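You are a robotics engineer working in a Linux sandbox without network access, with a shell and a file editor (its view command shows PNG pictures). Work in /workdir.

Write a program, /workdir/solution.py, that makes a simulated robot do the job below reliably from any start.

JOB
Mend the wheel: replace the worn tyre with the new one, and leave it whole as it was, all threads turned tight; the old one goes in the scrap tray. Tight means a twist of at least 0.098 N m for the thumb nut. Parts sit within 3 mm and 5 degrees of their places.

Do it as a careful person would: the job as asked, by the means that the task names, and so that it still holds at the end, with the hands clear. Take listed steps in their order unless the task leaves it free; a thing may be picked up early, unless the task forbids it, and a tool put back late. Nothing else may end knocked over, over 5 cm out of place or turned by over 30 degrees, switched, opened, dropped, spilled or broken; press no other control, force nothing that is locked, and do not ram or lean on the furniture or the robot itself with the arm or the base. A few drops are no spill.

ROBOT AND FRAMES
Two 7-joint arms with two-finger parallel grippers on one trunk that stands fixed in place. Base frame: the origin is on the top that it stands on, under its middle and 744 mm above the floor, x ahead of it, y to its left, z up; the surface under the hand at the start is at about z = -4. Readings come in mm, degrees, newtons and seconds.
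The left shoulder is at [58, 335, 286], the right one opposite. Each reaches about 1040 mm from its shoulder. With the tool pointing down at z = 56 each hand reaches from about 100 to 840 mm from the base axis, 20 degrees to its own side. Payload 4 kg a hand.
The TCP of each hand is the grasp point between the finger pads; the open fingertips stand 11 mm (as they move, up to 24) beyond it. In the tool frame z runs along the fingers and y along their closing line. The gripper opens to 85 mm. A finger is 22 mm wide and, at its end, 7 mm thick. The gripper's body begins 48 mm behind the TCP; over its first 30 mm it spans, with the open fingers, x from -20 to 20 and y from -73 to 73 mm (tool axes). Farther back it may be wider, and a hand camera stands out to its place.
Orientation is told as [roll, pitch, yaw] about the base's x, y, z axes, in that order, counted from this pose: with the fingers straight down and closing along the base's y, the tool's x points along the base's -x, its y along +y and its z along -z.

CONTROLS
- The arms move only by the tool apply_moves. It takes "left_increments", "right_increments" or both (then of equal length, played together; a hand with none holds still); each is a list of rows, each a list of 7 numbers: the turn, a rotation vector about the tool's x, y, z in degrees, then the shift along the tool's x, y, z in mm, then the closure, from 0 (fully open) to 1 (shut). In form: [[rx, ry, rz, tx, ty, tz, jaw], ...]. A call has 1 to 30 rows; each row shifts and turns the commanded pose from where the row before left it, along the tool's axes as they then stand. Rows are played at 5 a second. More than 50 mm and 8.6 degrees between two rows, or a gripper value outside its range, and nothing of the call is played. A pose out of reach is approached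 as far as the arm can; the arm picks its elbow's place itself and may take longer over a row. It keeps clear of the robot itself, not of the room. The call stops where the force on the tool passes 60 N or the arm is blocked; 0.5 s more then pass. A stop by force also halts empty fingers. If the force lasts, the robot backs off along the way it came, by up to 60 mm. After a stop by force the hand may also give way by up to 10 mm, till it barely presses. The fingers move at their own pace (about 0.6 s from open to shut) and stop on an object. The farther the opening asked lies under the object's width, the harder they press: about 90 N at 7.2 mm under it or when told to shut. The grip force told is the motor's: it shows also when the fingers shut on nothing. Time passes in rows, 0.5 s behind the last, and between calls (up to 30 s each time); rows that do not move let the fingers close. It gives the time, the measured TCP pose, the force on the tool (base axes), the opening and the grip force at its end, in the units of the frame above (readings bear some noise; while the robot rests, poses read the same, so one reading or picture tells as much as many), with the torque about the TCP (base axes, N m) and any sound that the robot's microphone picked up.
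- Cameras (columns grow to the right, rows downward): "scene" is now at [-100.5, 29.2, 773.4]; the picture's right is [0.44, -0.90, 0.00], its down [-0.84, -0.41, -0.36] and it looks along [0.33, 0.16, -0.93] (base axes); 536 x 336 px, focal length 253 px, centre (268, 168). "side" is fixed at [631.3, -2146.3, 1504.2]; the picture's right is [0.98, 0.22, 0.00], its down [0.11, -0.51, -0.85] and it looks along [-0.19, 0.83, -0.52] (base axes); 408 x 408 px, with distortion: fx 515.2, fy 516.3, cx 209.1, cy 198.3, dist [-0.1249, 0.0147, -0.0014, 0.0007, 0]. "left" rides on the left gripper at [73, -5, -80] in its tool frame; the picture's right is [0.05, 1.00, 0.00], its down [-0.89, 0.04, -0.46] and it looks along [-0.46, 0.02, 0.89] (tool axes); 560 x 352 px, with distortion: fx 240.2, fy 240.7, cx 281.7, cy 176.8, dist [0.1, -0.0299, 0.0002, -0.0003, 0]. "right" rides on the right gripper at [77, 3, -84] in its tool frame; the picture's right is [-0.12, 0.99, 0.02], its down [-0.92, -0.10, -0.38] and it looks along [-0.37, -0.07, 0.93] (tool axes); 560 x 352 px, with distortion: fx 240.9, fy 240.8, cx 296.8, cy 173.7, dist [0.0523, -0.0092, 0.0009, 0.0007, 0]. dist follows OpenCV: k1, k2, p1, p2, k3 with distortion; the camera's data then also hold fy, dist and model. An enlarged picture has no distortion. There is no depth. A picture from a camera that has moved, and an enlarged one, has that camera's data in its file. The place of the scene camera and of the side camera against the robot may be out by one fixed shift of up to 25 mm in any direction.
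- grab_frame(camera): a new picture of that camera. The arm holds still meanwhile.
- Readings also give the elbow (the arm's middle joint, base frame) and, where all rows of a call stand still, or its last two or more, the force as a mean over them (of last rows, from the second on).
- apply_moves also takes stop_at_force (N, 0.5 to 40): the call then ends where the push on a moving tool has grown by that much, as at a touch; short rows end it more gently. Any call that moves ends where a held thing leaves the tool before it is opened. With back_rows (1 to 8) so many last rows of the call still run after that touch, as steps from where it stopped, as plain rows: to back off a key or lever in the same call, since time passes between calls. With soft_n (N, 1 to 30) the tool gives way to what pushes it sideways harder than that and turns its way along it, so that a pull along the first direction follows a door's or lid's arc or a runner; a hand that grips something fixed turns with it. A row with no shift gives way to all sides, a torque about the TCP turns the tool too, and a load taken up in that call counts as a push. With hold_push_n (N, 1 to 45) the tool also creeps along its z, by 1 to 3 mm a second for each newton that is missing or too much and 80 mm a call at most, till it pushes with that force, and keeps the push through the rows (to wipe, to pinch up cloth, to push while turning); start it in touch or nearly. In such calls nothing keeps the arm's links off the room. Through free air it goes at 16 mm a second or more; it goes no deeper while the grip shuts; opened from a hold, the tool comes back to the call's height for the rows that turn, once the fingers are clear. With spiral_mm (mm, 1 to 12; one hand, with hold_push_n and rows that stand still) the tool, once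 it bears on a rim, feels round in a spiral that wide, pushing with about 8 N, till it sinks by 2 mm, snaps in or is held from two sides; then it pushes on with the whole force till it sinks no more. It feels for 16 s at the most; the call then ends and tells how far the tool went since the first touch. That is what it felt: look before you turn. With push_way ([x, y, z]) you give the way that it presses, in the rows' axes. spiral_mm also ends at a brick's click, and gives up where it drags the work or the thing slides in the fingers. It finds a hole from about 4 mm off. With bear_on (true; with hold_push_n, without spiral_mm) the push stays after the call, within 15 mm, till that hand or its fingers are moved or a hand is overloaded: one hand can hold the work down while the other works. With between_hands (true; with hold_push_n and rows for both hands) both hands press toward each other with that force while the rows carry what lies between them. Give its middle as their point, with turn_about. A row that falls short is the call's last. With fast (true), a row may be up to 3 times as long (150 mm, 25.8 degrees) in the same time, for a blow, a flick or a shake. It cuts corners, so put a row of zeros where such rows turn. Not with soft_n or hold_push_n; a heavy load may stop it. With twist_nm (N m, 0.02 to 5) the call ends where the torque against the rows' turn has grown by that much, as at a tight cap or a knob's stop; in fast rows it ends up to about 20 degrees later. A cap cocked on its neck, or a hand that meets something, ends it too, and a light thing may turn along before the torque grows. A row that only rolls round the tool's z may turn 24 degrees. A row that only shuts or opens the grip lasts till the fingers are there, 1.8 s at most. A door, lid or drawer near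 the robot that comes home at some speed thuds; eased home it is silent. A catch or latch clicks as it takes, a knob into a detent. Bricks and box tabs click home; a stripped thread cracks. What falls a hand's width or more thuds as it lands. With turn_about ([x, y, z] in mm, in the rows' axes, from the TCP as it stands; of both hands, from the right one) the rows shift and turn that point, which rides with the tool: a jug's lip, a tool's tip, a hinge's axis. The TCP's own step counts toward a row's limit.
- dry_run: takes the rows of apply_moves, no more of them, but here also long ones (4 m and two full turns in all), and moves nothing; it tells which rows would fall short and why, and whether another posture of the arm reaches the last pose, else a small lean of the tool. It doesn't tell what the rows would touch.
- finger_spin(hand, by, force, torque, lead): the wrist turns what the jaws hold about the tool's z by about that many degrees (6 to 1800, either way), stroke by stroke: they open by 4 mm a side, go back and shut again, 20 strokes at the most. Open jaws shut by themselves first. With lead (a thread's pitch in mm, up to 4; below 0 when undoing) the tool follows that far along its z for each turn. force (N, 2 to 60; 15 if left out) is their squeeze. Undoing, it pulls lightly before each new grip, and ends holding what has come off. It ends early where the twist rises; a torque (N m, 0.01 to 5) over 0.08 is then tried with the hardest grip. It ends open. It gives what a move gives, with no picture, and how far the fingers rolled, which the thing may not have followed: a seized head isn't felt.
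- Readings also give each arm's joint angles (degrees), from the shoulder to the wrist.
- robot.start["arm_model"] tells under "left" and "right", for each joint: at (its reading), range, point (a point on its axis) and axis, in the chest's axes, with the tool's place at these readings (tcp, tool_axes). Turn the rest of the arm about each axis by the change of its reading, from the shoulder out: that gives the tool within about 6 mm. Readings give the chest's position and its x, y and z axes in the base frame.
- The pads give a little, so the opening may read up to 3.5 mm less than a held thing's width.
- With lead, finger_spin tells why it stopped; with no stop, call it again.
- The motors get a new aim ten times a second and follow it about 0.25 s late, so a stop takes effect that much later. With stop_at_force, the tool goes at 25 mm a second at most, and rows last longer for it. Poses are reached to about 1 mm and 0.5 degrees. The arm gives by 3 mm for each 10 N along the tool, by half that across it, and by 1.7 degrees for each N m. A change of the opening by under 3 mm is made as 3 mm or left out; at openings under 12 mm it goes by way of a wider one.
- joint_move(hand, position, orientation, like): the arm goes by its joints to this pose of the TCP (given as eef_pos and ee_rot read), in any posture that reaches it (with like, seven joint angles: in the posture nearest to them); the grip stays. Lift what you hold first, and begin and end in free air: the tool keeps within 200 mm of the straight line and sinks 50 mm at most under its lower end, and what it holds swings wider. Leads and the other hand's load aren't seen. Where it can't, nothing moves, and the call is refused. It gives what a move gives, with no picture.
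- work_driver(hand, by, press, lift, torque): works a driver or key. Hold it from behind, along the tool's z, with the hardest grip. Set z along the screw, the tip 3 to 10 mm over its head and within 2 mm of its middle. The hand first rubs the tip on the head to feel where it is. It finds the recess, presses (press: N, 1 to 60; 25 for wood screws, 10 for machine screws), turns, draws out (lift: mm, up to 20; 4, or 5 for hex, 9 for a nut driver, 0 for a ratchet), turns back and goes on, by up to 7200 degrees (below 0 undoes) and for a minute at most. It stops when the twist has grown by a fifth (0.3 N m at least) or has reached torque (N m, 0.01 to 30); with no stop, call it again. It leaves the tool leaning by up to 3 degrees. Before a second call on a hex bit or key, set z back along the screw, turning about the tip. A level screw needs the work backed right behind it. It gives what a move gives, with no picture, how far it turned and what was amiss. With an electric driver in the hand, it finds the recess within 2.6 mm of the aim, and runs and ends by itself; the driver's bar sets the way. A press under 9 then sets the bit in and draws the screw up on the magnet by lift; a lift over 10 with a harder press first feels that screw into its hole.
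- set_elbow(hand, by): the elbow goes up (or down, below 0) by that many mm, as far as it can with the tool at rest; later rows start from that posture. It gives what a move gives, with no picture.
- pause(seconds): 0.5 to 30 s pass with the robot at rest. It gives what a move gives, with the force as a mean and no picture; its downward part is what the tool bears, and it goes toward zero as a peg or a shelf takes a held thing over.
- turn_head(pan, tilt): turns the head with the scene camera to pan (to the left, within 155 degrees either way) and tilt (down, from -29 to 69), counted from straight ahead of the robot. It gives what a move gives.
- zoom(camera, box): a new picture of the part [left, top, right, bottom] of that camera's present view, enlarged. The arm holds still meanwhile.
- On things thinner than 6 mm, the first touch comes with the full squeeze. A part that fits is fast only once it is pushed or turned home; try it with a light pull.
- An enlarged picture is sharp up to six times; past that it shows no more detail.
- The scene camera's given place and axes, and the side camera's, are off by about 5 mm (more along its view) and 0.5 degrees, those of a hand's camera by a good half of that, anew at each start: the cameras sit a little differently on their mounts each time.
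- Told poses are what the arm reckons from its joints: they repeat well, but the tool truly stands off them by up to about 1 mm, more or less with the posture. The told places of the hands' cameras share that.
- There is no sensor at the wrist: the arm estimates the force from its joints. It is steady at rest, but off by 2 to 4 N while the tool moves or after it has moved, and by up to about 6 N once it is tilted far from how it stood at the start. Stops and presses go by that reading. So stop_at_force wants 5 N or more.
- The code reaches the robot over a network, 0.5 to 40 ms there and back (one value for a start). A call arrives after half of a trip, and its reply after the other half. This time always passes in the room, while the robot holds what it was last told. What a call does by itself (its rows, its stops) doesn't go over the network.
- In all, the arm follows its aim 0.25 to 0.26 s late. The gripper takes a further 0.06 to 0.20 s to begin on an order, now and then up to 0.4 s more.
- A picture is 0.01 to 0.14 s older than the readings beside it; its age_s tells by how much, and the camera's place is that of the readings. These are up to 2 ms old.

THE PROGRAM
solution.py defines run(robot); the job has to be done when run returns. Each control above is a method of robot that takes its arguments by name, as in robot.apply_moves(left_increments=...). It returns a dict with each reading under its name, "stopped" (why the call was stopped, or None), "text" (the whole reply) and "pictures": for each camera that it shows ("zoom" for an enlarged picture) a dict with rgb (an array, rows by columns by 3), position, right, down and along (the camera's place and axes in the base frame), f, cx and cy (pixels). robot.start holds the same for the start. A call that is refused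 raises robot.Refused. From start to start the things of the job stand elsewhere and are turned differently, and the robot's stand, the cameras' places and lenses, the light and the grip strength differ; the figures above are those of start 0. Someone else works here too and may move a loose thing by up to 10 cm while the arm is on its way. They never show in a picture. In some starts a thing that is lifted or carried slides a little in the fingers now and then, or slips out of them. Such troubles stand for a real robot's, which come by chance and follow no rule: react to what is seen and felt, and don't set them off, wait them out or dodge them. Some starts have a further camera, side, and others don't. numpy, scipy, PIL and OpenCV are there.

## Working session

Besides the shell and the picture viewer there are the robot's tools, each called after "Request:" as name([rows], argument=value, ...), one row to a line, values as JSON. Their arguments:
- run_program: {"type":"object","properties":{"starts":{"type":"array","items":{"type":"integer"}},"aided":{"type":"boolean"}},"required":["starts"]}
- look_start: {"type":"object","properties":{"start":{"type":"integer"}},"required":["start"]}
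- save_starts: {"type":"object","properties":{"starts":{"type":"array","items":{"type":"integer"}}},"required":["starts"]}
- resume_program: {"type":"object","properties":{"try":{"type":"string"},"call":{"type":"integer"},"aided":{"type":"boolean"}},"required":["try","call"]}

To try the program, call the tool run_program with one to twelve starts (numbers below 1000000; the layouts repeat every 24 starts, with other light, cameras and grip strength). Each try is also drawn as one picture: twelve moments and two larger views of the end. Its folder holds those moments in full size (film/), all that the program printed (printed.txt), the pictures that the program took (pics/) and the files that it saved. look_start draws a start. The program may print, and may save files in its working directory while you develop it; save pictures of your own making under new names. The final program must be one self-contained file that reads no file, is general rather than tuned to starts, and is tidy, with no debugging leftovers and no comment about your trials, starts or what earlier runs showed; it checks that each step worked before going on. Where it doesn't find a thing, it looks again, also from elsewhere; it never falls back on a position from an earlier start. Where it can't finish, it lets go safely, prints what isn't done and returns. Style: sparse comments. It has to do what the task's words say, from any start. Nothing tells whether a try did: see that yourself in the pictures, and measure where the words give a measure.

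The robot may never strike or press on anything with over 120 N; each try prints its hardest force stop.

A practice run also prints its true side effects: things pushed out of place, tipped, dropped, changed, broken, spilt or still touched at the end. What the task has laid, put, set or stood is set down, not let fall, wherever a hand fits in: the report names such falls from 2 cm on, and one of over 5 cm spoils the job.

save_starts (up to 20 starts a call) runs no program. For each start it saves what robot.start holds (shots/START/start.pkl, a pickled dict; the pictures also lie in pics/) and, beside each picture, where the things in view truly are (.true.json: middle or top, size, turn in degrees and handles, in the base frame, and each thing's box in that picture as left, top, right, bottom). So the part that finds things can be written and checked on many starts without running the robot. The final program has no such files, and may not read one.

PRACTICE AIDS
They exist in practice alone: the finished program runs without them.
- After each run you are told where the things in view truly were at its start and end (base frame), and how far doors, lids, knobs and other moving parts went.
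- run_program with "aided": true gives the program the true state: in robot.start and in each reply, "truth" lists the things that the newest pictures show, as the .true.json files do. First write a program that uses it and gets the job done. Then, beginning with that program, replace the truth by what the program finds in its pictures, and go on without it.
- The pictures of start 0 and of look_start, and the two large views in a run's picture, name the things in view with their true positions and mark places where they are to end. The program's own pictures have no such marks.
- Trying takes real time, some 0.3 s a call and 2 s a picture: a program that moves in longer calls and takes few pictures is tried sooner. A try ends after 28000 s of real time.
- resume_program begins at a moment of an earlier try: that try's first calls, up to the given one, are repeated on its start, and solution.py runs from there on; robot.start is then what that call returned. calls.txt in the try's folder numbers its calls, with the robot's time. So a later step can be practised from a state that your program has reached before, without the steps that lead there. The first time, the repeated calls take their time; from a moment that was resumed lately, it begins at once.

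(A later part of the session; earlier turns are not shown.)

```bash
cd /workdir && sed -n 520,1020p solution.py
```

```text
        def votes(angle):
            alike = borders[abs(wrap(borders[:, 3] - angle)) < 12]
            counts = np.histogram(alike[:, :3] @ heading(angle), np.append(offsets, 1e3) - 3, weights=alike[:, 4])[0]
            counts = ndimage.gaussian_filter1d(counts, 1) - ndimage.gaussian_filter1d(counts, 6)
            possible = offsets > max((feet @ heading(angle)).max() - 25, 50)
            inner = np.maximum.accumulate(np.append(np.zeros(5), (counts * possible)[:-5]))
            return np.where(possible, counts - 0.8 * inner, -1e6), counts.max()

        def pair(angle, low, high):
            (ahead, a), (behind, b), span = votes(angle), votes(angle + 180), offsets[:, None] + offsets
            total = np.where((span > low) & (span < high), ahead[:, None] + behind, -1e6)
            i, j = np.unravel_index(total.argmax(), total.shape)
            return total[i, j] + a + b, offsets[i], offsets[j]

        fits = [(angle, pair(angle, 690, 790), pair(angle + 90, 1250, 1400)) for angle in np.arange(0.0, 180)]
        angle, across, along = max(fits, key=lambda entry: entry[1][0] + entry[2][0])
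        self.normals = heading(angle + np.array([0.0, 180, 90, 270]))
        self.offsets = np.array(across[1:] + along[1:]) + self.normals @ self.middle
        self.inside = self.margin(self.cells) > 0
        self.bare = self.inside & np.any([self.woods(view)[0] for view in views], 0)

    def margin(self, points):
        return (self.offsets - points @ self.normals.T).min(-1)

    def fixtures(self, views, known):
        """Tall prisms over whatever stands on the bench besides the known bodies, and the wall behind it."""
        wood, other, red = (np.zeros_like(self.inside) for _ in range(3))
        for view in views:
            whole, view.open = view.open, view.open.copy()
            for body in known:
                view.hide(body.corners)
            bare, shown = self.woods(view)
            wood, other, red = wood | bare, other | shown, red | shown & (paints(view, self.cells)[1] > 0.5)
            view.open = whole
        taken = other & ~wood & (self.margin(self.cells) > 25)
        taken = ndimage.binary_closing(taken, iterations=2)
        taken = ndimage.binary_opening(taken, length(grid(0, 5, 1)) < 5) | ndimage.binary_opening(taken & red, iterations=3)
        labels, count = ndimage.label(taken)
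        hulls = []
        for label in 1 + np.argsort(-np.bincount(labels.ravel(), minlength=count + 1)[1:]):
            blob = ndimage.binary_dilation(labels == label, iterations=6, mask=other & ~wood & self.inside)
            hull = cv2.approxPolyDP(cv2.convexHull(np.float32(self.cells[blob][:, :2])), 4, True)[:, 0]
            hulls.append(np.column_stack([hull, np.full(len(hull), self.z)]))
        back = np.argmin((self.offsets - self.normals @ hulls[0].mean(0))[:2]) if hulls else 0
        blocks = [prism(hull, None if k else -self.normals[back]) for k, hull in enumerate(hulls)]
        return blocks, Block([self.normals[back] * (self.offsets[back] - 15)], [-self.normals[back]])


def prism(foot, facing=None):
    """A tall body over an outline; with facing, it leans back from that side as the leaflet does."""
    sides = np.roll(foot, -1, 0) - foot
    normals, top = heading(bearing(sides) - 90), foot + 300 * UP
    slopes = [UP]
    if facing is not None:
        front = normals[np.argmax(length(sides) * (normals @ facing > 0.8))]
        top = top - np.maximum(160 - (foot @ front).max() + foot @ front, 0)[:, None] * front
        slopes.append((300 * front + 160 * UP) / 340)
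    return Block(np.vstack([foot, top]), np.vstack([normals, heading(np.arange(0.0, 360, 30)), slopes]))


BALL = np.array([(x, y, z) for x in (-1, 0, 1) for y in (-1, 0, 1) for z in (-1, 0, 1) if x or y or z], float)
BALL /= length(BALL)[:, None] * 0.95


class Capsule:
    def __init__(self, a, b, radius):
        self.a, self.b, self.radius = np.array(a, float), np.array(b, float), radius
        self.corners = np.vstack([self.a + radius * BALL, self.b + radius * BALL])

    def distance(self, points):
        along, offset = self.b - self.a, points - self.a
        share = np.clip(offset @ along / (along @ along + 1e-9), 0, 1)
        return length(offset - share[..., None] * along) - self.radius


class Drum:
    """An upright cylinder from the bench up, hollow if it has a bore."""

    def __init__(self, at, radius, top, bore=0.0):
        self.at, self.radius, self.top, self.bore = np.array(at[:2], float), radius, top, bore or -np.inf
        ring = radius * heading(np.arange(0.0, 360, 20))
        self.corners = np.vstack([ring + at_height(at, 0), ring + at_height(at, top)])

    def distance(self, points):
        r = length(points[..., :2] - self.at)
        out, over = np.maximum(r - self.radius, self.bore - r), points[..., 2] - self.top
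        return np.where((out > 0) & (over > 0), np.hypot(out, over), np.maximum(out, over))


class Block:
    """A convex body, given by its corners and the outward normals of its faces."""

    def __init__(self, corners, normals):
        self.corners, self.normals = np.array(corners, float), np.array(normals, float)
        self.offsets = (self.corners @ self.normals.T).max(0)

    def distance(self, points):
        return (points @ self.normals.T - self.offsets).max(-1)


SHOULDERS = {"left": np.array([60.0, 330, 286]), "right": np.array([60.0, -330, 286])}
UPPER_ARM, FOREARM, WRIST = 420.8, 314.3, 309.5
MAST = [Drum((0, 0), 68, 16), Drum((0, 0), 60, 72), Drum((0, 0), 46, 135),
        Capsule((62, 0, 143), (-85, 0, 143), 33), Capsule((-75, 0, 135), (-85, 0, 135), 44),
        Capsule((0, 0, 160), (-130, 0, 590), 28)]
HEAD = [Capsule((-130, 0, 590), (-160, 0, 690), 28), Capsule((-160, 0, 720), (-140, 0, 800), 70)]
COLUMNS = [body for s in SHOULDERS.values()
           for body in (Drum(s, 68, 10), Drum(s, 52, 290), Capsule(s, s, 76),
                        Capsule(at_height(s, 20) - (25, 0, 0), at_height(s, 90) - (25, 0, 0), 42))]


def posture(side, tcp, axes):
    """The elbow-up posture for tool poses: joint angles, elbow, wrist and the room left to the limits."""
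    shoulder = SHOULDERS[side]
    wrist = tcp - WRIST * axes[..., 2]
    offset = wrist - shoulder
    span = length(offset)
    d = np.clip(span, 120, UPPER_ARM + FOREARM - 0.1)
    bend = np.arccos((d * d - UPPER_ARM ** 2 - FOREARM ** 2) / (2 * UPPER_ARM * FOREARM))
    lift = np.arccos(offset[..., 2] / span) - np.arccos((UPPER_ARM ** 2 + d * d - FOREARM ** 2) / (2 * UPPER_ARM * d))
    swing = bearing(offset)
    out, across = heading(swing), heading(swing + 90)
    elbow = shoulder + UPPER_ARM * (np.sin(lift)[..., None] * out + np.cos(lift)[..., None] * UP)
    forward = np.sin(lift + bend)[..., None] * out + np.cos(lift + bend)[..., None] * UP
    hand = np.stack([np.cross(across, forward), across, forward], -2) @ (axes * [-1, -1, 1])
    twist = np.degrees(np.arctan2(hand[..., 1, 2], hand[..., 0, 2]))
    flex = np.degrees(np.arccos(np.clip(hand[..., 2, 2], -1, 1)))
    roll = np.degrees(np.arctan2(hand[..., 2, 1], -hand[..., 2, 0]))
    sign = 1 if side == "left" else -1
    joints = np.stack([-sign * swing, np.degrees(lift), 0 * swing, np.degrees(bend),
                       sign * twist, flex, sign * roll], -1)
    room = np.min([span - 243, 732 - span, length(offset[..., :2]) - 150, 2 * (160 - abs(swing)),
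                   2 * (168 - abs(roll)), 2 * (116 - flex), 75 - abs(twist),
                   np.maximum(4 * (np.degrees(lift) - 3), 6)], 0)
    return joints, elbow, wrist, room


def hand_balls(opening, camera):
    """Spheres (x, y, z, radius) in the tool frame that cover the hand and its camera."""
    tip, half = fingertip(opening), opening / 2
    balls = [(0, 0, -88, 40), (0, 0, -135, 44), (0, 0, -185, 44), (0, 0, -245, 44), (0, 0, -305, 52), (48, 0, -120, 24)]
    for sign in (1, -1):
        balls += [(0, sign * (half + 5), tip - 12, 12), (0, sign * (half + 12), tip - 38, 17),
                  (0, sign * (0.5 * half + 32), -45, 21), (0, sign * 50, -75, 23), (50, sign * 22, -165, 28),
                  (camera[0] + 5, camera[1] + sign * 12, camera[2] - 11, 21),
                  (camera[0] + 5, camera[1] + sign * 34, camera[2] - 11, 21)]
    return np.array(balls, float)


def load_balls(shape, grasp):
    """Spheres in the tool frame that cover a held thing."""
    r = min(shape.radius, 14.0)
    ring = (shape.radius - r) * heading(np.arange(0.0, 360, 360 if shape.small else 20)) + UP * min(r, shape.height / 2)
    return np.column_stack([grasp.place(ring), np.full(len(ring), r)])


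class Space:
    """Tells where an arm, with its hand and load, has room, and finds ways through it.

    A state is (x, y, z, yaw, lean) of the tool.
    """

    STEP, TURN = 28.0, 18.0

    def __init__(self, arm, balls, bodies, limb_bodies):
        self.side, self.balls, self.bodies, self.limb_bodies = arm.side, balls, bodies, limb_bodies
        self.barriers, self.excuses = arm.barriers, []

    def gaps(self, tcp, axes):
        """For each pose, the room to the arm's limits and then to each body; 60 stands for plenty."""
        tcp = np.atleast_2d(tcp)
        axes = np.broadcast_to(axes, (max(len(tcp), axes.size // 9), 3, 3))
        tcp = np.broadcast_to(tcp, (len(axes), 3))
        gaps = np.full((1 + len(self.bodies) + len(self.limb_bodies), len(tcp)), 60.0, np.float32)
        _, elbow, wrist, gaps[0] = posture(self.side, tcp, axes)
        for pose in self.barriers:
            gaps[0] = np.minimum(gaps[0], np.hypot(length(tcp - pose.at), 80 * length(axes[..., 0] - pose.axes[:, 0])) - 25)
        live = np.flatnonzero(gaps[0] > -40)
        elbow, wrist = elbow[live, None], wrist[live, None]
        centres = tcp[live, None] + self.balls[:, :3] @ axes[live].transpose(0, 2, 1)
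        limbs = np.concatenate([elbow + (SHOULDERS[self.side] - elbow) * np.linspace(0, 0.6, 5)[:, None],
                                elbow + (wrist - elbow) * np.linspace(0.2, 0.8, 4)[:, None]], 1)
        rows = iter(gaps[1:])
        for bodies, points, radii in ((self.bodies, centres, self.balls[:, 3]), (self.limb_bodies, limbs, 50)):
            middle = (points.min(1) + points.max(1)) / 2
            extent = (length(points - middle[:, None]) + radii).max(1) + 45
            for body, row in zip(bodies, rows):
                near = body.distance(middle) < extent
                row[live[near]] = (body.distance(points[near]) - radii).min(1)
        for place, allowance in self.excuses:
            gaps += allowance * ramp(length(tcp - place), 260, 60)
        return gaps

    def room(self, tcp, axes):
        return self.gaps(tcp, axes).min(0)

    def excuse(self, tcp, axes):
        """Accepts how near a pose is to things, so that a way out of it can be found."""
        self.excuses.append((tcp, np.maximum(9 - self.gaps(tcp, axes), 0)))

    def state_room(self, states):
        return self.room(states[:, :3], pointing_down(states[:, 3], states[:, 4]))

    def path_room(self, path):
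        lines = [np.linspace(a, b, int(abs((b - a) / [8, 8, 12, 5, 4]).max()) + 2) for a, b in zip(path, path[1:])]
        return self.state_room(np.vstack(lines)).min()

    def route(self, start, goal, levels):
        """States that lead to the goal by way of one or more of the levels, or None."""
        ends = np.array([start, goal], float)
        ends[:, 3] = np.unwrap(ends[:, 3], period=360)
        ample, leans = min(20, self.state_room(ends).min() - 3), np.unique(ends[:, 4])
        paths = []
        for z in levels:
            for lean in leans:
                paths.append(ends[[0, 0, 1, 1]])
                paths[-1][1:3, 2::2] = z, lean
                if self.path_room(paths[-1]) >= ample:
                    return paths[-1]
        for heights, leans in ((levels[:3], leans), (levels, np.union1d(leans, [0]))):
            states = self.search(ends, np.unique(heights), leans)
            paths += [] if states is None else [self.straighten(states)]
            best = max(paths, key=self.path_room)
            if self.path_room(best) >= min(ample, 8):
                return best
        return best if self.path_room(best) > 1 else None

    def straighten(self, states):
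        rooms, kept = self.state_room(states), [0]
        while kept[-1] < len(states) - 1:
            i = kept[-1]
            kept.append(next((j for j in range(len(states) - 1, i, -1)
                              if self.path_room(states[[i, j]]) >= min(30, rooms[i:j + 1].min() - 1)), i + 1))
        return states[kept]

    def search(self, ends, heights, leans, least=3.0):
        """The cheapest chain of grid states between two states; the less room, the dearer."""
        x, y, _ = SHOULDERS[self.side]
        states = np.stack(np.meshgrid(np.arange(x - 500, x + 830, self.STEP), np.arange(y - 830, y + 830, self.STEP),
                                      heights, np.arange(0, 360, self.TURN), leans, indexing="ij"), -1)
        index = np.arange(states.size // 5, dtype=np.int32).reshape(states.shape[:-1])
        states = np.vstack([states.reshape(-1, 5), ends])
        rooms, joints = np.full(len(states), -np.inf), np.zeros((len(states), 7), np.float32)
        places = states[index[..., 0, 0], :3]
        open_air = np.min([body.distance(places + 90 * UP) for body in self.bodies], 0) > 0
        wanted = np.append(index[open_air & (abs(length(places[..., :2] - (x, y)) - 460) < 390)], [-2, -1])
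        for part in np.array_split(wanted, len(wanted) // 5000 + 1):
            tcp, axes = states[part, :3], pointing_down(states[part, 3], states[part, 4])
            rooms[part], joints[part] = self.room(tcp, axes), posture(self.side, tcp, axes)[0]
        free, toll = rooms >= least, 1 + (40 / (np.clip(rooms - least, 0, 60) + 5)) ** 2
        moves = [(i - 1, j - 1, 0, k - 1, 0) for i, j, k in np.ndindex(3, 3, 3)][14:] + [(0, 0, 1, 0, 0), (0, 0, 0, 0, 1)]
        here = np.flatnonzero(free[:-2])
        links = []
        for there in [np.roll(index, move, range(5)).ravel()[here] for move in moves] + [0 * here + index.size + k for k in (0, 1)]:
            gap = states[here] - states[there]
            level = np.hypot(length(gap[:, :2]) / self.STEP, wrap(gap[:, 3]) / self.TURN)
            tiers = np.searchsorted(heights, states[here, 2]) - np.searchsorted(heights, states[there, 2])
            keep = free[there] & (level < 1.9) & (abs(tiers) <= (there < index.size))
            keep &= abs(joints[here] - joints[there]).max(1) < 60
            cost = (level + abs(gap[:, 2]) / self.STEP + abs(gap[:, 4]) / 6 + 0.01) * (toll[here] + toll[there])
            links.append((cost[keep], here[keep], there[keep]))
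        cost, here, there = map(np.concatenate, zip(*links))
        graph = sparse.csr_matrix((cost, (here, there)), shape=(len(states),) * 2)
        cost, before = dijkstra(graph, directed=False, indices=index.size + 1, return_predecessors=True)
        if not np.isfinite(cost[index.size]):
            return None
        chain = [index.size]
        while chain[-1] != index.size + 1:
            chain.append(before[chain[-1]])
        states = states[chain]
        states[:, 3] = np.unwrap(states[:, 3], period=360)
        return states


class Arm:
    """One arm with its gripper and hand camera."""

    def __init__(self, robot, side):
        self.robot, self.side = robot, side
        self.model = robot.start["arm_model"][side]
        self.chest = np.array(robot.start["chest position"])
        self.sound = ""
        self.read(robot.start)
        self.aim, self.aim_axes, self.width = self.tcp, self.axes, min(self.opening, 85.0)
        self.lens = View(robot.start["pictures"][side])
        self.mount = Pose(self.lens.eye, self.lens.axes).within(self.tcp, self.axes)
        self.mount_error = np.zeros(6)
        self.load = self.grasp = self.lost_at = None
        self.barriers = []

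    def read(self, reply):
        self.reply = reply
        self.tcp = np.array(reply[self.side + "_eef_pos"])
        self.axes = Rotation.from_euler("xyz", reply[self.side + "_ee_rot"], degrees=True).as_matrix() @ TOOL_DOWN
        self.force = np.array(reply[self.side + "_contact_force"])
        self.opening = reply[self.side + "_opening"]
        self.squeeze = reply[self.side + "_gripper_force"]
        self.joints = np.array(reply[self.side + "_joint angles"])
        self.stopped = reply["stopped"]
        if "heard: " in reply.get("text", ""):
            self.sound = reply["text"].split("heard: ")[1].split("\n")[0]

    def call(self, control, **arguments):
        """Runs a control that moves the tool by itself."""
        self.read(getattr(self.robot, control)(hand=self.side, **arguments))
        self.aim, self.aim_axes = self.tcp, self.axes

    def lean(self):
        return np.degrees(np.arcsin(np.clip(self.aim_axes[2, 0], -1, 1)))

    def joint_points(self):
        axes, shift, points = np.eye(3), np.zeros(3), []
        for point, axis, change in zip(self.model["point"], self.model["axis"], self.joints - self.model["at"]):
            points.append(axes @ point + shift + self.chest)
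            joint = turn(np.array(axis) * change)
            axes, shift = axes @ joint, shift + axes @ (point - joint @ point)
        return points

    def limbs(self):
        points = self.joint_points()
        return [Capsule(points[1], points[3], 56), Capsule(points[3], points[5], 52)]

    def bodies(self):
        camera = self.tcp + self.axes @ (self.mount.at + (5, 0, -11))
        sideways = self.axes[:, 1]
        return self.limbs() + [
            Capsule(self.tcp - WRIST * self.axes[:, 2], self.tcp - 70 * self.axes[:, 2], 56),
            Capsule(self.tcp - 25 * self.axes[:, 2] - 35 * sideways, self.tcp - 25 * self.axes[:, 2] + 35 * sideways, 48),
            Capsule(camera - 30 * sideways, camera + 30 * sideways, 32)]

    def balls(self):
        balls = hand_balls(self.opening, self.mount.at)
        return balls if self.load is None else np.vstack([balls, load_balls(self.load, self.grasp)])

    def rows_to(self, tcp, axes, step):
        spin, shift = turn_between(self.aim_axes, axes), tcp - self.aim
        count = int(max(1, np.ceil(length(shift) / step), np.ceil(length(spin) / 8)))
        return [[*(spin / count).tolist(), *((self.aim_axes @ turn(spin * k / count)).T @ shift / count).tolist(),
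                 1 - self.width / 85] for k in range(count)]

    def play(self, rows, **options):
        """Plays rows and follows the commanded pose; tells whether they all ran."""
        for first in range(0, len(rows), 30):
            part = rows[first:first + 30]
            self.read(self.robot.apply_moves(**{self.side + "_increments": part}, **options))
            begin = self.aim
            for row in part:
                self.aim, self.aim_axes = self.aim + self.aim_axes @ row[3:6], self.aim_axes @ turn(row[:3])
            if self.stopped and "on the row's line" in self.stopped:
                way = self.aim - begin
                self.aim = begin + way * ((self.tcp - begin) @ way) / (way @ way + 1e-9)
                if length(turn_between(self.aim_axes, self.axes)) > 1.5:
                    self.aim_axes = self.axes
                return False
            short = "out of reach" in self.reply["text"] or length(self.tcp - self.aim) > 12 + 0.8 * length(self.force)
            if self.stopped or short or "hold_push_n" in options:
                self.aim, self.aim_axes = self.tcp, self.axes
                return False
        return True

    def move(self, tcp, axes=None, step=40.0, touch=None):
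        """A straight move; with touch, it ends at that force. Tells whether it ran to its end."""
        options = {} if touch is None else {"stop_at_force": touch}
        done = self.play(self.rows_to(tcp, self.aim_axes if axes is None else axes, step), **options)
        self.check_load()
        if done and length(self.force) < 7 and length(self.tcp - self.aim) < 4:
            self.aim = self.aim + 0.25 * (self.tcp - self.aim)
            self.aim_axes = self.aim_axes @ turn(0.25 * turn_between(self.aim_axes, self.axes))
        return done

    def settle(self, tcp, axes=None, within=0.45):
        """Moves, then trims until the measured pose is close to the one asked."""
        self.move(tcp, axes, step=15)
        for _ in range(4):
            error = tcp - self.tcp
            if length(error[:2]) < within and abs(error[2]) < 0.7 or length(error) > 5:
                break
            self.play(self.rows_to(self.aim + 0.8 * error, self.aim_axes, 10))
        self.check_load()

    def rise(self, by, step=25.0):
        return self.move(self.aim + by * UP, step=step)

    def jaws(self, width):
        self.width = float(np.clip(width, 0, 85))
        for _ in range(3):
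            before = self.opening
            self.play([[0, 0, 0, 0, 0, 0, 1 - self.width / 85]])
            if abs(self.opening - self.width) < 3.2 or self.squeeze > 8 or abs(self.opening - before) < 0.3:
                break

    def clasp(self, width, force):
        """Shuts the fingers on a thing of that width until they press with that force; tells whether they hold it."""
        for pinch in (4.5, 8, 14):
            self.jaws(width - pinch)
            if self.squeeze > force or self.opening < width - 6:
                break
        return self.squeeze > 8 and -4.5 < self.opening - width < 4

    def release(self, width):
        self.load = self.grasp = None
        self.jaws(width)

    def check_load(self):
        if self.load is not None and self.squeeze < 4 and self.opening < self.width + 1.5:
            self.lost_at = self.grasp.carried_by(self.tcp, self.axes).at
            kind, self.load, self.grasp = self.load.kind, None, None
            raise Lost(f"the {kind} slipped out of the fingers")

    def sweep(self, tcp, yaw, lean, begin):
        """A straight move that turns the long way, too, from the yaw it begins with."""
        start, leaning, legs = self.aim, self.lean(), int(abs(yaw - begin) // 150) + 1
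        if length(tcp - start) < 0.5 and length(turn_between(self.aim_axes, pointing_down(yaw, lean))) < 0.5:
            return True
        return all(self.move(start + (tcp - start) * share,
                             pointing_down(begin + (yaw - begin) * share, leaning + (lean - leaning) * share),
                             step=40 if self.load is None else 28) for share in np.arange(1, legs + 1) / legs)

    def follow(self, route):
        """Goes along a route; if it is cut short, goes back and shuns that pose from now on."""
        for k in range(1, len(route)):
            if not self.sweep(route[k, :3], *route[k, 3:], route[k - 1, 3]):
                way, middle = route[k] - route[k - 1], route[k - 1:k + 1, 3].mean()
                route[k] = *self.tcp, middle + wrap(yaw_of(self.axes) - middle), self.lean()
                ahead = route[k] + 36 * way / (length(way * [1, 1, 1, 1.4, 1.4]) + 1e-9)
                self.barriers.append(Pose(ahead[:3], pointing_down(*ahead[3:])))
                while k and self.sweep(route[k - 1, :3], *route[k - 1, 3:], route[k, 3]):
                    k -= 1
                return False
            self.raise_elbow()
        return True

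    def raise_elbow(self):
        if length(posture(self.side, self.tcp, self.axes)[1] - self.joint_points()[3]) > 75:
            self.call("set_elbow", by=100)

    def repose(self):
        """Goes back to the plain elbow-up posture, if the joints have wandered far from it."""
        joints, _, _, room = posture(self.side, self.tcp, self.axes)
        if room > 0 and abs(joints - self.joints).max() > 45:
            angles = Rotation.from_matrix(self.axes @ TOOL_DOWN).as_euler("xyz", degrees=True)
            with suppress(self.robot.Refused):
                self.call("joint_move", position=self.tcp.tolist(), orientation=angles.tolist(), like=joints.tolist())

    def camera(self, tcp, axes):
        return Pose(self.mount.at + self.mount_error[:3], turn(self.mount_error[3:]) @ self.mount.axes).carried_by(tcp, axes)

    def remount(self, view):
        camera = self.camera(view.tcp, view.tool)
        view.eye, view.axes = camera.at, camera.axes

    def hide_fingers(self, view):
        tip, half = fingertip(self.opening), self.opening / 2
        pad = [(half - 0.5, tip + 0.5), (half + 9, tip + 0.5), (half + 15, tip - 6), (half - 0.5, tip - 38), (half + 22, tip - 38)]
        links = [(half, tip - 38), (half + 32, tip - 38), (5, -72), (78, -72)]
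        for sign in (1, -1):
            for depth, section in ((11.5, pad), (21, links)):
                corners = np.array([(x, sign * y, z) for x in (-depth, depth) for y, z in section])
                view.hide(corners @ view.tool.T + view.tcp)

    def look(self, around=None):
        """A picture from the hand; enlarged to the given points, if any."""
        picture = None
        if around is not None:
            self.lens.tcp, self.lens.tool = self.tcp, self.axes
            self.remount(self.lens)
            picture = enlarge(self.robot, self.side, self.lens, around)
        view = View(picture or self.robot.grab_frame(camera=self.side)["pictures"][self.side])
        view.tool = view.axes @ self.mount.axes.T
        view.tcp = view.eye - view.tool @ self.mount.at
        self.remount(view)
        self.hide_fingers(view)
        return view


def enlarge(robot, camera, view, points):
    """An enlarged picture that holds the points, or None where that gains nothing."""
    pixels = view.project(points)
    middle, half = (pixels.min(0) + pixels.max(0)) / 2, np.maximum(np.ptp(pixels, axis=0), 0.45 * view.size) / 2
    low, high = np.maximum(middle - half, 0), np.minimum(middle + half, view.size)
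    if (high - low).min() < 20 or ((high - low) / view.size).max() > 0.85:
        return None
    return robot.zoom(camera=camera, box=[int(v) for v in (*low, *high)])["pictures"]["zoom"]


class Thing:
    def __init__(self, name, kind, mounted=False):
        self.name, self.kind, self.mounted = name, kind, mounted
        self.shape, self.pose = Shape(kind, USUAL_SCALE), None
        self.grip = 55.0 if kind == "cap" else 36.0
        self.last_yaw, self.fallen, self.misses = None, False, []

    def body(self, margin=0.0):
        if self.kind == "tray":
            half = TRAY_HALF * self.shape.scale + margin
            corners = [(x, y, z) for x in (-half, half) for y in (-half, half) for z in (0, self.shape.height)]
            return Block(self.pose.place(np.array(corners)), [*heading(yaw_of(self.pose.axes) + np.arange(8) * 45.0), UP])
        return Drum(self.pose.at, self.shape.radius + margin, self.pose.at[2] + self.shape.height)
```

```bash
cd /workdir && sed -n 1020,1500p solution.py
```

```text
class Scene:
    """What is known of the bench and the things on it, and how the arms get about there."""

    def __init__(self, robot):
        self.robot = robot
        self.arms = [Arm(robot, side) for side in SHOULDERS]
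        self.resting = set()
        self.cap, self.nut = Thing("axle cap", "cap", True), Thing("thumb nut", "nut", True)
        self.spacer, self.rim = Thing("spacer", "spacer", True), Thing("outer rim", "rim", True)
        self.worn, self.new = Thing("worn tyre", "tyre", True), Thing("new tyre", "tyre")
        self.tray = Thing("scrap tray", "tray")
        self.things = [self.cap, self.nut, self.spacer, self.rim, self.worn, self.new, self.tray]
        self.hub = self.bench = self.wall = self.wheel_view = None
        self.scale, self.dots = USUAL_SCALE, None
        self.head_error = np.zeros(3)
        self.overviews, self.fixtures = [], []

    def on_axle(self, height):
        return self.hub + height * self.scale * UP

    def loose(self, but=()):
        return [thing for thing in self.things if thing.pose is not None and not thing.mounted and thing not in but
                and all(arm.load is not thing.shape for arm in self.arms)]

    def wheel_bodies(self, margin=0.0):
        top = 90 if self.cap.mounted else AXLE_TIP
        return [Drum(self.hub, radius * self.scale + margin, self.on_axle(height)[2]) for radius, height in ((77, 30), (27, top))]

    def screened(self, point, eyes):
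        """Tells for each eye whether the wheel is in its way to a point."""
        wheel = self.wheel_bodies()[0]
        sight = point + (eyes - point)[..., None, :] * np.linspace(0, 0.6, 20)[:, None]
        return wheel.distance(sight).min(-1) < min(wheel.distance(point) - 2, 8)

    def solids(self, but):
        """The exact bulk of the axle, the inner rim and every part but one."""
        solids = [Drum(self.hub, 3.5, self.on_axle(AXLE_TIP)[2]), Drum(self.hub, 48.2 * self.scale, self.on_axle(HUB_TOP)[2]),
                  Drum(self.hub, 56.7 * self.scale, self.hub[2])]
        return solids + [Drum(thing.pose.at, outer, thing.pose.at[2] + top, inner)
                         for thing in self.things if thing is not but for inner, outer, _, top in thing.shape.solids]

    def ground(self, but, near, reach):
        """A function for the height of whatever would bear a falling thing near a point."""
        cells = grid(at_height(near, self.bench.z), reach + 100, 2.0)
        heights = self.bench.z + TRAY_FLOOR * (self.tray.body().distance(cells) < 0)
        heights[abs(self.tray.body().distance(cells) + 2) < 2] = self.bench.z + self.tray.shape.height
        for solid in self.solids(but):
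            heights = np.where(solid.distance(cells) < 0, np.maximum(heights, solid.top), heights)
        return lambda points: heights[tuple(np.clip((points - cells[0, 0])[..., :2].T / 2 + 0.5, 0, len(cells) - 1).astype(int))].T

    def space(self, arm, ignore=(), balls=None, wheel=True, other=True):
        bench = self.bench
        tall = MAST + HEAD + [self.wall] + [body for a in self.arms if a is not arm and other for body in a.bodies()]
        ends = [Block([normal * (offset + 150)], [-normal]) for normal, offset in zip(bench.normals[2:], bench.offsets[2:])]
        low = [thing.body() for thing in self.loose(ignore)] + (self.wheel_bodies() if wheel else [])
        return Space(arm, arm.balls() if balls is None else balls, tall + COLUMNS + ends + self.fixtures + low, tall)

    def head_view(self, picture=None):
        view = View(picture or self.robot.grab_frame(camera="scene")["pictures"]["scene"])
        view.eye = view.eye + self.head_error
        for body in MAST + COLUMNS + self.arms[0].bodies() + self.arms[1].bodies():
            view.hide(body.corners)
        return view

    def face(self, point):
        self.robot.turn_head(pan=float(np.clip(bearing(point - (-160, 0, 0)), -150, 150)), tilt=67)
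        return self.head_view()

    def look_round(self):
        return [self.face(1000 * heading(pan)) for pan in (-105.0, 105.0, 0.0)]

    def hand_view(self, arm, around=None):
        """A picture from the hand in which the robot and its load are blanked."""
        view = arm.look(around)
        for body in MAST + COLUMNS:
            view.hide(body.corners)
        if arm.load is not None:
            for *centre, radius in load_balls(arm.load, arm.grasp):
                view.hide((centre + 1.3 * radius * BALL) @ view.tool.T + view.tcp)
        return self.bench.tint(view)

    def survey(self):
        """Finds the wheel, the bench and what stands on it with the head."""
        self.overviews = [self.head_view(self.robot.start["pictures"]["scene"])] + self.look_round()
        wheels = [(find_wheel(view), view) for view in self.overviews]
        wheel, view = max(wheels, key=lambda entry: entry[0].support if entry[0] else 0)
        if wheel is None or wheel.support < 0.1:
            raise Stuck("the wheel was not found")
        self.hub = wheel.at
        self.bench = Bench(view, self.hub)
        self.wheel_view = self.head_view(enlarge(self.robot, "scene", self.face(self.hub), self.on_axle(30) + 95 * BALL))
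        self.chart()

    def chart(self):
        """Maps the bench from the overviews."""
        self.bench.trace([self.bench.tint(view) for view in self.overviews])
        for view in self.overviews:
            self.bench.tint(view)
        self.fixtures = []
        for thing in (self.new, self.tray):
            self.spot(thing, self.overviews, self.hub, 800)
        known = self.wheel_bodies(15) + [thing.body(15) for thing in self.loose()]
        blocks, self.wall = self.bench.fixtures(self.overviews, known)
        self.fixtures = blocks[:1] + [block for block in blocks[1:] if all(
            length((block.corners.mean(0) - thing.pose.at)[:2]) > thing.shape.radius + 100 for thing in self.loose())]

    def plausible(self, thing, pose):
        if self.bench.margin(pose.at) < 0.4 * thing.shape.radius:
            return False
        rivals = [other.body() for other in self.loose([thing]) if other.kind == thing.kind]
        return all(body.distance(pose.at + UP) > 0.4 * thing.shape.radius - 10
                   for body in rivals + MAST + COLUMNS + [Drum(self.hub, 45, 60)] + self.fixtures[:1])

    def spot(self, thing, views, near, reach):
        """Looks for a thing on the bench in pictures and tells whether it was there; a wide search has to be surer."""
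        near, least = at_height(near, self.bench.z), 0.75 if reach > 200 else 0.4
        poses = [pose for view in views for pose in find(view, thing.shape, near, reach)
                 if pose.support > least and self.plausible(thing, pose)]
        if poses:
            pose = max(poses, key=lambda pose: pose.support)
            keeps_turn = thing.pose is not None and thing is not self.tray
            thing.pose = Pose(at_height(pose.at, near[2]), thing.pose.axes if keeps_turn else pose.axes, pose.support)
        return bool(poses)

    def spot_fallen(self, thing, arm, near, reach):
        """Like spot, for a thing that may lie tilted or on top of others, with the hand's camera."""
        shape, ground, view = thing.shape, self.ground(thing, near, 1.5 * reach), self.hand_view(arm)
        others = [other.pose.at for other in self.things if other is not thing and abs(other.shape.radius - shape.radius) < 8]
        poses = [pose for pose in find_fallen(view, shape, at_height(near, self.bench.z), reach, ground)
                 if self.bench.margin(pose.at) > 0 and all(length(pose.at - at) > min(shape.radius, 18) for at in others)
                 and all(body.distance(pose.at) > 15 - shape.radius for body in self.fixtures)]
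        best, least = None, 0.72 if shape.small else 0.5
        for pose in poses[:4]:
            view = self.hand_view(arm, surroundings(shape, pose, 15))
            closer = find_fallen(view, shape, pose.place(shape.height / 2 * UP), 10, ground) if shape.small else []
            seen = max((lodge(view, shape, guess, ground) for guess in [pose] + closer[:1]), key=lambda guess: guess.support)
            merit = seen.support - 0.05 * sum(length(seen.at - at) < 15 for at in thing.misses)
            if merit > least:
                best, least = seen, merit
        if best:
            thing.pose = Pose(best.at, best.axes @ turn(yaw_of(thing.pose.axes) * UP))
            thing.fallen = (best.tilt() > 3 or abs(best.at[2] - self.bench.z) > 2
                            or any(other.body().distance(best.at + UP) < 0 for other in self.loose([thing])))
        return best is not None

    def make_out(self, thing, arm, near, reach):
        """Looks for a thing from where the hand is; tells whether it was there."""
        if not thing.fallen and self.spot(thing, [self.hand_view(arm)], near, reach):
            return True
        return thing.pose is not None and thing is not self.tray and self.spot_fallen(thing, arm, near, 0.7 * reach)

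    def travel(self, arm, tcp, yaw, lean=0.0, ignore=()):
        """Takes the hand to a pose, clear of everything known."""
        for other in self.arms:
            if other is not arm and other not in self.resting:
                self.rest(other)
        self.resting.discard(arm)
        self.drive(arm, tcp, yaw, lean, ignore)

    def drive(self, arm, tcp, yaw, lean, ignore=()):
        for attempt in range(3):
            space = self.space(arm, ignore)
            if arm.load is None and space.gaps(arm.aim, arm.aim_axes)[1:].min() > (10 if attempt else 45):
                arm.repose()
            space.excuse(arm.aim, arm.aim_axes)
            space.excuse(tcp, pointing_down(yaw, lean))
            heights, begin = (arm.aim[2], tcp[2]), yaw_of(arm.aim_axes)
            hang = (space.balls[:, 3] - space.balls[:, :3] @ arm.aim_axes[2]).max()
            levels = [max(heights), min(heights)] + [self.bench.z + hang + over for over in (80, 145, 220, 325)]
            levels = sorted((z for z in levels if z >= max(min(heights), self.bench.z + hang + 15)),
                            key=lambda z: round(abs(z - heights[0]) + abs(z - heights[1])))
            route = space.route((*arm.aim, begin, round(arm.lean())), (*tcp, yaw, lean), levels)
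            if route is None:
                break
            if arm.follow(route):
                return
        raise Missed(f"the {arm.side} arm found no way to its work")

    def unfold(self, arm):
        """Gets a hand from wherever it starts into the open, with its wrist well inside its range."""
        tcp = at_height(arm.aim, max(arm.aim[2], self.bench.z + 345))
        arm.move(tcp - self.wall.normals[0] * min(self.wall.distance(tcp) - 135, 0))
        begin = yaw_of(arm.aim_axes)
        surplus = arm.joints[6] - np.clip(arm.joints[6], -90, 90)
        if abs(arm.joints[2]) > 40 or abs(posture(arm.side, arm.tcp, arm.axes)[0][6]) > 150:
            arm.sweep(arm.aim, begin + 1.3 * surplus * np.sign(SHOULDERS[arm.side][1]), 0, begin)
            arm.raise_elbow()
            arm.repose()

    def rest(self, arm):
        """Parks a hand high over its own end of the bench."""
        shoulder = SHOULDERS[arm.side]
        states = np.array([(*(shoulder + radius * heading(swing))[:2], swing + 180 + roll)
                           for swing in np.arange(-150.0, 151, 10) for radius in (380, 420) for roll in (-90, -45, 0, 45, 90)])
        z = self.bench.z + 345
        places = np.column_stack([states[:, :2], np.full(len(states), z)])
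        merit = (3 * np.minimum(self.space(arm).room(places, pointing_down(states[:, 2])), 28)
                 + 0.25 * np.minimum(places[:, 1] * np.sign(shoulder[1]), 680)
                 + 0.3 * np.minimum(self.bench.margin(places), 100) - 0.03 * length(places - arm.aim)
                 - 0.1 * abs(wrap(states[:, 2] + 180 - bearing(places - shoulder))))
        for best in np.argsort(-merit)[:24:6]:
            with suppress(Stuck):
                self.drive(arm, places[best], states[best, 2], 0.0)
                self.resting.add(arm)
                return
        raise Stuck(f"the {arm.side} arm found no place to wait")

    def viewpoint(self, arm, point, height, unlike=(), leans=(0.0, -20.0)):
        """A tool pose (TCP, yaw, lean) from which the hand's camera sees a point well, or None."""
        places = np.repeat(grid(point + height * UP, 150, 25).reshape(-1, 3), 24, 0)
        yaws = np.resize(yaw_of(arm.aim_axes) + np.arange(-180.0, 180, 15), len(places))
        space = self.space(arm, other=False)
        for lean in leans:
            axes = pointing_down(yaws, lean)
            eyes = places + axes @ arm.mount.at
            rays = (point - eyes) / length(point - eyes)[:, None]
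            askew = np.degrees(np.arccos(np.sum(rays * (axes @ [-0.31, 0, 0.95]), 1)))
            sight = point + (eyes - point)[:, None] * np.linspace(0.2, 0.9, 5)[:, None]
            room = space.room(places, axes)
            cost = askew + 0.06 * abs(yaws - yaw_of(arm.aim_axes)) - 0.5 * np.minimum(room, 30) + 40 * self.screened(point, eyes)
            cost += sum(0.5 * np.maximum(110 - abs(wrap(yaws - yaw)), 0) for yaw in unlike)
            usable = (room > 12) & (askew < 24) & (np.min([body.distance(sight).min(1) for body in MAST + COLUMNS], 0) > 5)
            if usable.any():
                best = np.argmin(np.where(usable, cost, np.inf))
                return places[best], yaws[best], lean
        return None

    def visit(self, arm, point, height, **options):
        """Goes to look at a point; tells whether the arm could."""
        pose = self.viewpoint(arm, point, height, **options)
        if pose is not None:
            self.travel(arm, *pose)
        return pose is not None

    def search(self, thing):
        """Looks for a thing all over the bench, first with the head and then with the hands."""
        if self.spot(thing, [self.bench.tint(view) for view in self.look_round()], self.hub, 800):
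            return
        last = self.hub if thing.pose is None else thing.pose.at
        points = grid(at_height(last, self.bench.z), 880, 220).reshape(-1, 3)
        points = points[self.bench.margin(points) > 0]
        for arm in sorted(self.arms, key=lambda arm: length(SHOULDERS[arm.side] - last)):
            covered = np.zeros(len(points), bool)
            for k in np.argsort(length(points - last)):
                covered[k] = self.visit(arm, points[k], 240)
                if covered[k] and self.make_out(thing, arm, points[k], 260):
                    return
            points = points[~covered]
        raise Stuck(f"the {thing.name} was not found")

    def measure_wheel(self, arm):
        """Looks at the wheel from several sides; gives each view with the edges found in it."""
        sightings = []
        for height in (190, 125, 150, 110):
            unlike = [yaw_of(view.tool) for view, *_ in sightings[-2:]]
            if not self.visit(arm, self.on_axle(30), height, unlike=unlike, leans=(0.0,)):
                continue
            view = arm.look(self.on_axle(30) + 85 * heading(np.arange(0.0, 360, 30)) if sightings else None)
            wheel = find_wheel(view)
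            if wheel is None or length((wheel.at - self.hub)[:2]) > 60:
                continue
            plain = Shape("wheel", self.scale)
            wheel = fit(view, plain, wheel, freedoms(4, 4, 7))
            dots = dot_phase(view, wheel, plain) if self.dots is None else self.dots
            wheel = fit(view, Shape("wheel", self.scale, dots), wheel, freedoms(3, 3, 5, about_z=3))
            if wheel.support > 0.5:
                self.hub, self.dots = wheel.at, dots + yaw_of(wheel.axes)
                points, pixels, normals, _ = outline(view, Shape("wheel", self.scale, self.dots), Pose(self.hub))
                offsets, found = nearest_edges(view, pixels, normals, 2.5)
                sightings.append((view, points[found] / self.scale, (pixels + offsets[:, None] * normals)[found], normals[found]))
        if len(sightings) < 3:
            raise Stuck("the wheel could not be measured")
        return sightings

    def adjust(self, arm, sightings, felt):
        """Fits the camera's seat and the wheel's place and size to the edges seen and the heights felt."""
        def misfit(state):
            arm.mount_error, self.hub, self.scale = state[:6], state[6:9], state[9]
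            errors = [state[:6] / [3, 3, 3, 0.2, 0.2, 0.2], [5 * (self.on_axle(height)[2] - z) for height, z in felt.items()]]
            for (view, points, pixels, normals), stray in zip(sightings, state[10:].reshape(-1, 4)):
                arm.remount(view)
                spots = self.hub + stray[:3] + self.scale * points @ turn(stray[3] * UP)
                errors += [stray[:3] / 0.4, np.sum((view.project(spots) - pixels) * normals, 1)]
            return np.hstack(errors)

        state = np.array([*arm.mount_error, *self.hub, self.scale] + [0.0] * 4 * len(sightings))
        state = least_squares(misfit, least_squares(misfit, state).x, loss="soft_l1", f_scale=0.7).x
        if np.median(abs(misfit(state))) > 1.5 or not 0.8 < self.scale < 1.15:
            raise Stuck("the views of the wheel don't agree")
        self.bench.lay_out(self.on_axle(BENCH)[2])
        for thing in self.things:
            thing.shape = Shape(thing.kind, self.scale, self.dots if thing is self.rim else None)
            if thing.mounted:
                thing.pose = Pose(self.on_axle(SEATS[thing.kind]))
            elif thing.pose is not None:
                thing.pose.at[2] = self.bench.z

    def align_head(self):
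        """Corrects the head's camera by the measured wheel."""
        view = self.wheel_view
        wheel = fit(view, Shape("wheel", self.scale, self.dots), find_wheel(view) or Pose(self.bench.middle),
                    freedoms(3, 3, 14, axes=view.axes))
        self.head_error = self.hub - wheel.at
        for view in self.overviews[:4]:
            view.eye = view.eye + self.head_error


# Per kind: width between the pads, fingertips over the foot, and the grip's distance from the middle.
GRIPS = {"cap": (20, 2.6, 0), "nut": (34, 1.8, 0), "spacer": (26, 1.2, 0), "rim": (35.6, 30, 0), "tyre": (26.6, 12.4, 62.5)}
# Where the parts come to rest on the axle before they are turned or pressed home.
RESTS = {**SEATS, "nut": THREAD_START, "cap": AXLE_TIP - 4}
PITCH, TIGHT, LOOSENING, CAP_PUSH, FIRMEST, PARTING = 1.25, 0.25, 1.2, 46.0, 200.0, 17.0


def grip_width(thing):
    return GRIPS[thing.kind][0] * thing.shape.scale


def gape(thing):
    return grip_width(thing) + (13 if thing.kind == "tyre" else 18)


def planned_grasp(thing, lean, side):
    """The pose of a level thing in the frame of the tool that holds it."""
    width, height, offset = np.array(GRIPS[thing.kind]) * thing.shape.scale
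    axes = pointing_down(0.0, lean)
    tcp = (height + 11 * abs(np.sin(np.radians(lean)))) * UP - axes @ [0, side * offset, fingertip(width)]
    return Pose(np.zeros(3)).within(tcp, axes)


def upright_lean(grasp):
    """The lean that holds a thing level, as far as the hand can lean."""
    x, _, z = grasp.axes[:, 2]
    return float(np.clip(round(np.degrees(np.arctan2(x, -z))), -25, 40))


class Repair(Scene):
    """The steps of the job."""

    def __init__(self, robot):
        super().__init__(robot)
        self.fitter = self.helper = self.nut_offset = None
        self.spoilt_spots = []
        self.chance = np.random.default_rng(0)

    def prepare(self):
        self.survey()
        self.helper, self.fitter = sorted(self.arms, key=lambda arm: length(SHOULDERS[arm.side] - self.hub))
        for arm in self.arms:
            self.unfold(arm)
        glimpses = []
        with suppress(Stuck):
            if self.visit(self.helper, self.on_axle(30), 150):
                glimpses.append(self.helper.look(self.on_axle(30) + 105 * heading(np.arange(0.0, 360, 30))))
        self.rest(self.helper)
        self.overviews.append(self.hand_view(self.helper))
        sightings = self.measure_wheel(self.fitter)
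        self.adjust(self.fitter, sightings, {})
        top = self.touch(self.on_axle(CAP_TOP))
        if abs(top - self.on_axle(CAP_TOP)[2]) > 16:
            raise Stuck("the axle cap is not where it was seen")
        self.adjust(self.fitter, sightings, {CAP_TOP: top})
        self.align_head()
        self.chart()
        for thing in (self.new, self.tray):
            if thing.pose is None:
                self.search(thing)
                self.chart()
        foot = self.touch(self.free_spot(self.cap, [(self.fitter, 0.0, planned_grasp(self.cap, 0, 1))]))
        if abs(foot - self.bench.z) < 4:
            self.adjust(self.fitter, sightings, {CAP_TOP: top, BENCH: foot})
        for view in glimpses:
            wheel = fit(view, Shape("wheel", self.scale, self.dots), Pose(self.hub), freedoms(4, 4, 4))
            if wheel.support > 0.5:
                self.helper.mount_error[:3] = view.tool.T @ (self.hub - wheel.at)

    def stance(self, arm, thing, grasp, at, lean, like=None):
        """The best yaw in which to hold a thing at a place, and the room that it leaves."""
        turns = np.arange(-180.0, 180, 7.5)
        yaws = (yaw_of(arm.aim_axes) if like is None else like) + turns
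        axes = pointing_down(yaws, lean)
        ignore = [thing] + [other for other in self.loose() if other.body().distance(at + UP) < 0]
        space = self.space(arm, ignore, hand_balls(gape(thing), arm.mount.at), length((at - self.hub)[:2]) > 60, False)
        room = np.min([space.room(at + lift * UP - axes @ grasp.at, axes) for lift in (0, 45, 95)], 0)
        blind = self.screened(at, at + axes @ (arm.mount.at - grasp.at))
        merit = np.minimum(room, 16) + 0.1 * np.minimum(room, 40) - 0.06 * abs(turns) - 15 * blind
        if thing is self.rim:
            merit += 6 * (turns % 60 == 0) + 6 * (turns == 0)  # keeps its six dots where they were
        if self.tray in ignore:
            merit += 3 * abs(np.sin(2 * np.radians(yaws - yaw_of(self.tray.pose.axes))))
        best = np.argmax(merit - 100 * (room < 3))
        return yaws[best], room[best]

    def choose_hold(self, thing, places, arms):
        """An arm, lean and grasp that serve at all the places, or None; after misses it varies."""
        options, variety = [], 3 * max(len(thing.misses) - 1, 0)
        for arm in arms:
            for lean in (0.0, -12.0, -22.0):
                for side in (1, -1) if thing.kind == "tyre" else (1,):
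                    grasp = planned_grasp(thing, lean, side)
                    yaws, rooms = np.transpose([self.stance(arm, thing, grasp, at, lean) for at in places])
                    ease = min(rooms.min(), 20) - 0.01 * abs(yaws - yaw_of(arm.aim_axes)).sum()
                    if rooms.min() > 3:
                        options.append((ease + variety * self.chance.normal(), rooms.min(), (arm, lean, grasp)))
                _, room, hold = max(options, key=lambda option: option[0], default=(0, 0, None))
                if room > 12 and not variety:
                    return hold
        return hold

    def awkward_hold(self, thing):
        """An arm, lean, grasp and yaw for a thing that lies tilted or close to others."""
        width, height, offset = np.array(GRIPS[thing.kind]) * self.scale
        pose, yaws, options = thing.pose, np.arange(0.0, 360, 5), []
        middle, depth = pose.place((thing.shape.height + height) / 2 * UP), (thing.shape.height - height) / 2
        ground, solids, opening = self.ground(thing, middle, 150), self.solids(thing), gape(thing)
        tips = np.array([(x, sign * (opening / 2 + y), fingertip(width)) for x in (-11, 0, 11) for sign in (1, -1) for y in (-2, 8)])
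        for arm in self.arms:
            balls = hand_balls(opening, arm.mount.at)
            space = self.space(arm, self.things, balls, wheel=False, other=False)
            balls = balls[balls[:, 3] > 12]
            for lean in (0.0, -12.0, 12.0, -22.0, 22.0):
                axes = pointing_down(yaws, lean)
                x, skew, z = (pose.axes[:, 2] @ axes).T
                righting = np.degrees(np.arctan2(x, -z))
                for side in (1, -1) if offset else (1,):
                    tcp = middle - side * offset * (axes[..., 1] - skew[:, None] * pose.axes[:, 2]) + (depth - fingertip(width)) * axes[..., 2]
                    corners = tcp[:, None] + tips @ axes.transpose(0, 2, 1)
                    shallow = np.maximum((ground(corners) + 1.2 - corners[..., 2]).max(1), 0)
                    tcp[:, 2] += np.minimum(shallow, 1.5 * depth)
                    centres = tcp[:, None] + balls[:, :3] @ axes.transpose(0, 2, 1)
                    close = np.min([(solid.distance(centres) - balls[:, 3]).min(1) for solid in solids], 0)
                    room = np.min([space.room(tcp + lift * UP, axes) for lift in (0, 45, 95)], 0)
                    merit = (np.minimum(room, 12) - 100 * (room < 3) + 2 * np.minimum(close, 3) - 3 * shallow - 100 * abs(skew)
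                             - 0.3 * abs(righting - np.clip(righting, -25, 40)) - 0.1 * abs(lean) - 0.1 * np.minimum(abs(righting), 30)
                             + 2 * (arm is self.fitter) - 8 * self.screened(pose.at, tcp + axes @ arm.mount.at)
                             + max(len(thing.misses) - 1, 0) * self.chance.normal(size=len(yaws)))
                    k = np.argmax(merit)
                    options.append((merit[k], arm, lean, pose.within(tcp[k], axes[k]), yaws[k]))
        merit, *hold = max(options, key=lambda option: option[0])
        if merit < -80:
            raise Missed(f"the {thing.name} lies out of reach")
        return hold

    def free_spot(self, thing, holds):
        """Bare bench near the wheel where each of the holds has room for the thing."""
        bench = self.bench
        wood, shown = bench.woods(bench.tint(self.face(self.hub)))
        taken = ndimage.binary_opening(shown & ~wood, iterations=2) | ~(bench.bare | wood) | (bench.margin(bench.cells) < 30)
        clear = ndimage.distance_transform_edt(~taken) * bench.STEP
        for body in [other.body(12) for other in self.loose([thing])] + self.wheel_bodies(8) + self.spoilt_spots + self.fixtures:
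            clear = np.minimum(clear, body.distance(bench.cells))
        cells, clear = bench.cells[::3, ::3].reshape(-1, 3), clear[::3, ::3].ravel() - thing.shape.radius
        cost = (length(cells - self.hub) - 4 * np.minimum(clear, 35) - np.minimum(bench.margin(cells), 130)
                - np.minimum(length((cells - SHOULDERS[self.helper.side])[:, :2]), 220))
        for k in np.argsort(np.where(clear > 8, cost, np.inf))[:min(np.sum(clear > 8), 500)]:
            if all(self.stance(arm, thing, grasp, cells[k], lean)[1] > 12 for arm, lean, grasp in holds):
                return cells[k]
        raise Stuck(f"there is no room on the bench for the {thing.name}")

    def examine(self, arm, thing, pose, freedom, margin=12):
        view = arm.look(surroundings(thing.shape, pose, margin))
        seen = sight(view, thing.shape, pose, freedom)
        return seen

    def check_grasp(self, arm, thing):
        """Sees how the thing sits in the fingers now."""
        view = arm.look(surroundings(thing.shape, arm.grasp.carried_by(arm.tcp, arm.axes), 14))
        pose = arm.grasp.carried_by(view.tcp, view.tool)
        lever = pose.at - view.tcp - (fingertip(arm.opening) - 6) * view.tool[:, 2]
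        twist, droop = 2.0 * (thing is self.rim), 7 if thing.kind == "tyre" else 4
        steady = sight(view, thing.shape, pose, freedoms(0.6, 0.6, 0, 0.2, 0.2, twist, view.tool), 400)
        shifted = sight(view, thing.shape, pose, freedoms(3, 1, 4, droop, 7, twist, view.tool, lever), 6000)
        seen = shifted if shifted.support > steady.support + 0.15 else steady
        if seen.support > 0.45:
            arm.grasp = seen.within(view.tcp, view.tool)
            if thing.kind != "tyre":  # the fingers centre it
                arm.grasp.at[1] -= arm.grasp.place(GRIPS[thing.kind][1] * UP)[1]
        return seen.support > 0.45

    def probe(self, arm, z, force=9.0, step=3.0):
```

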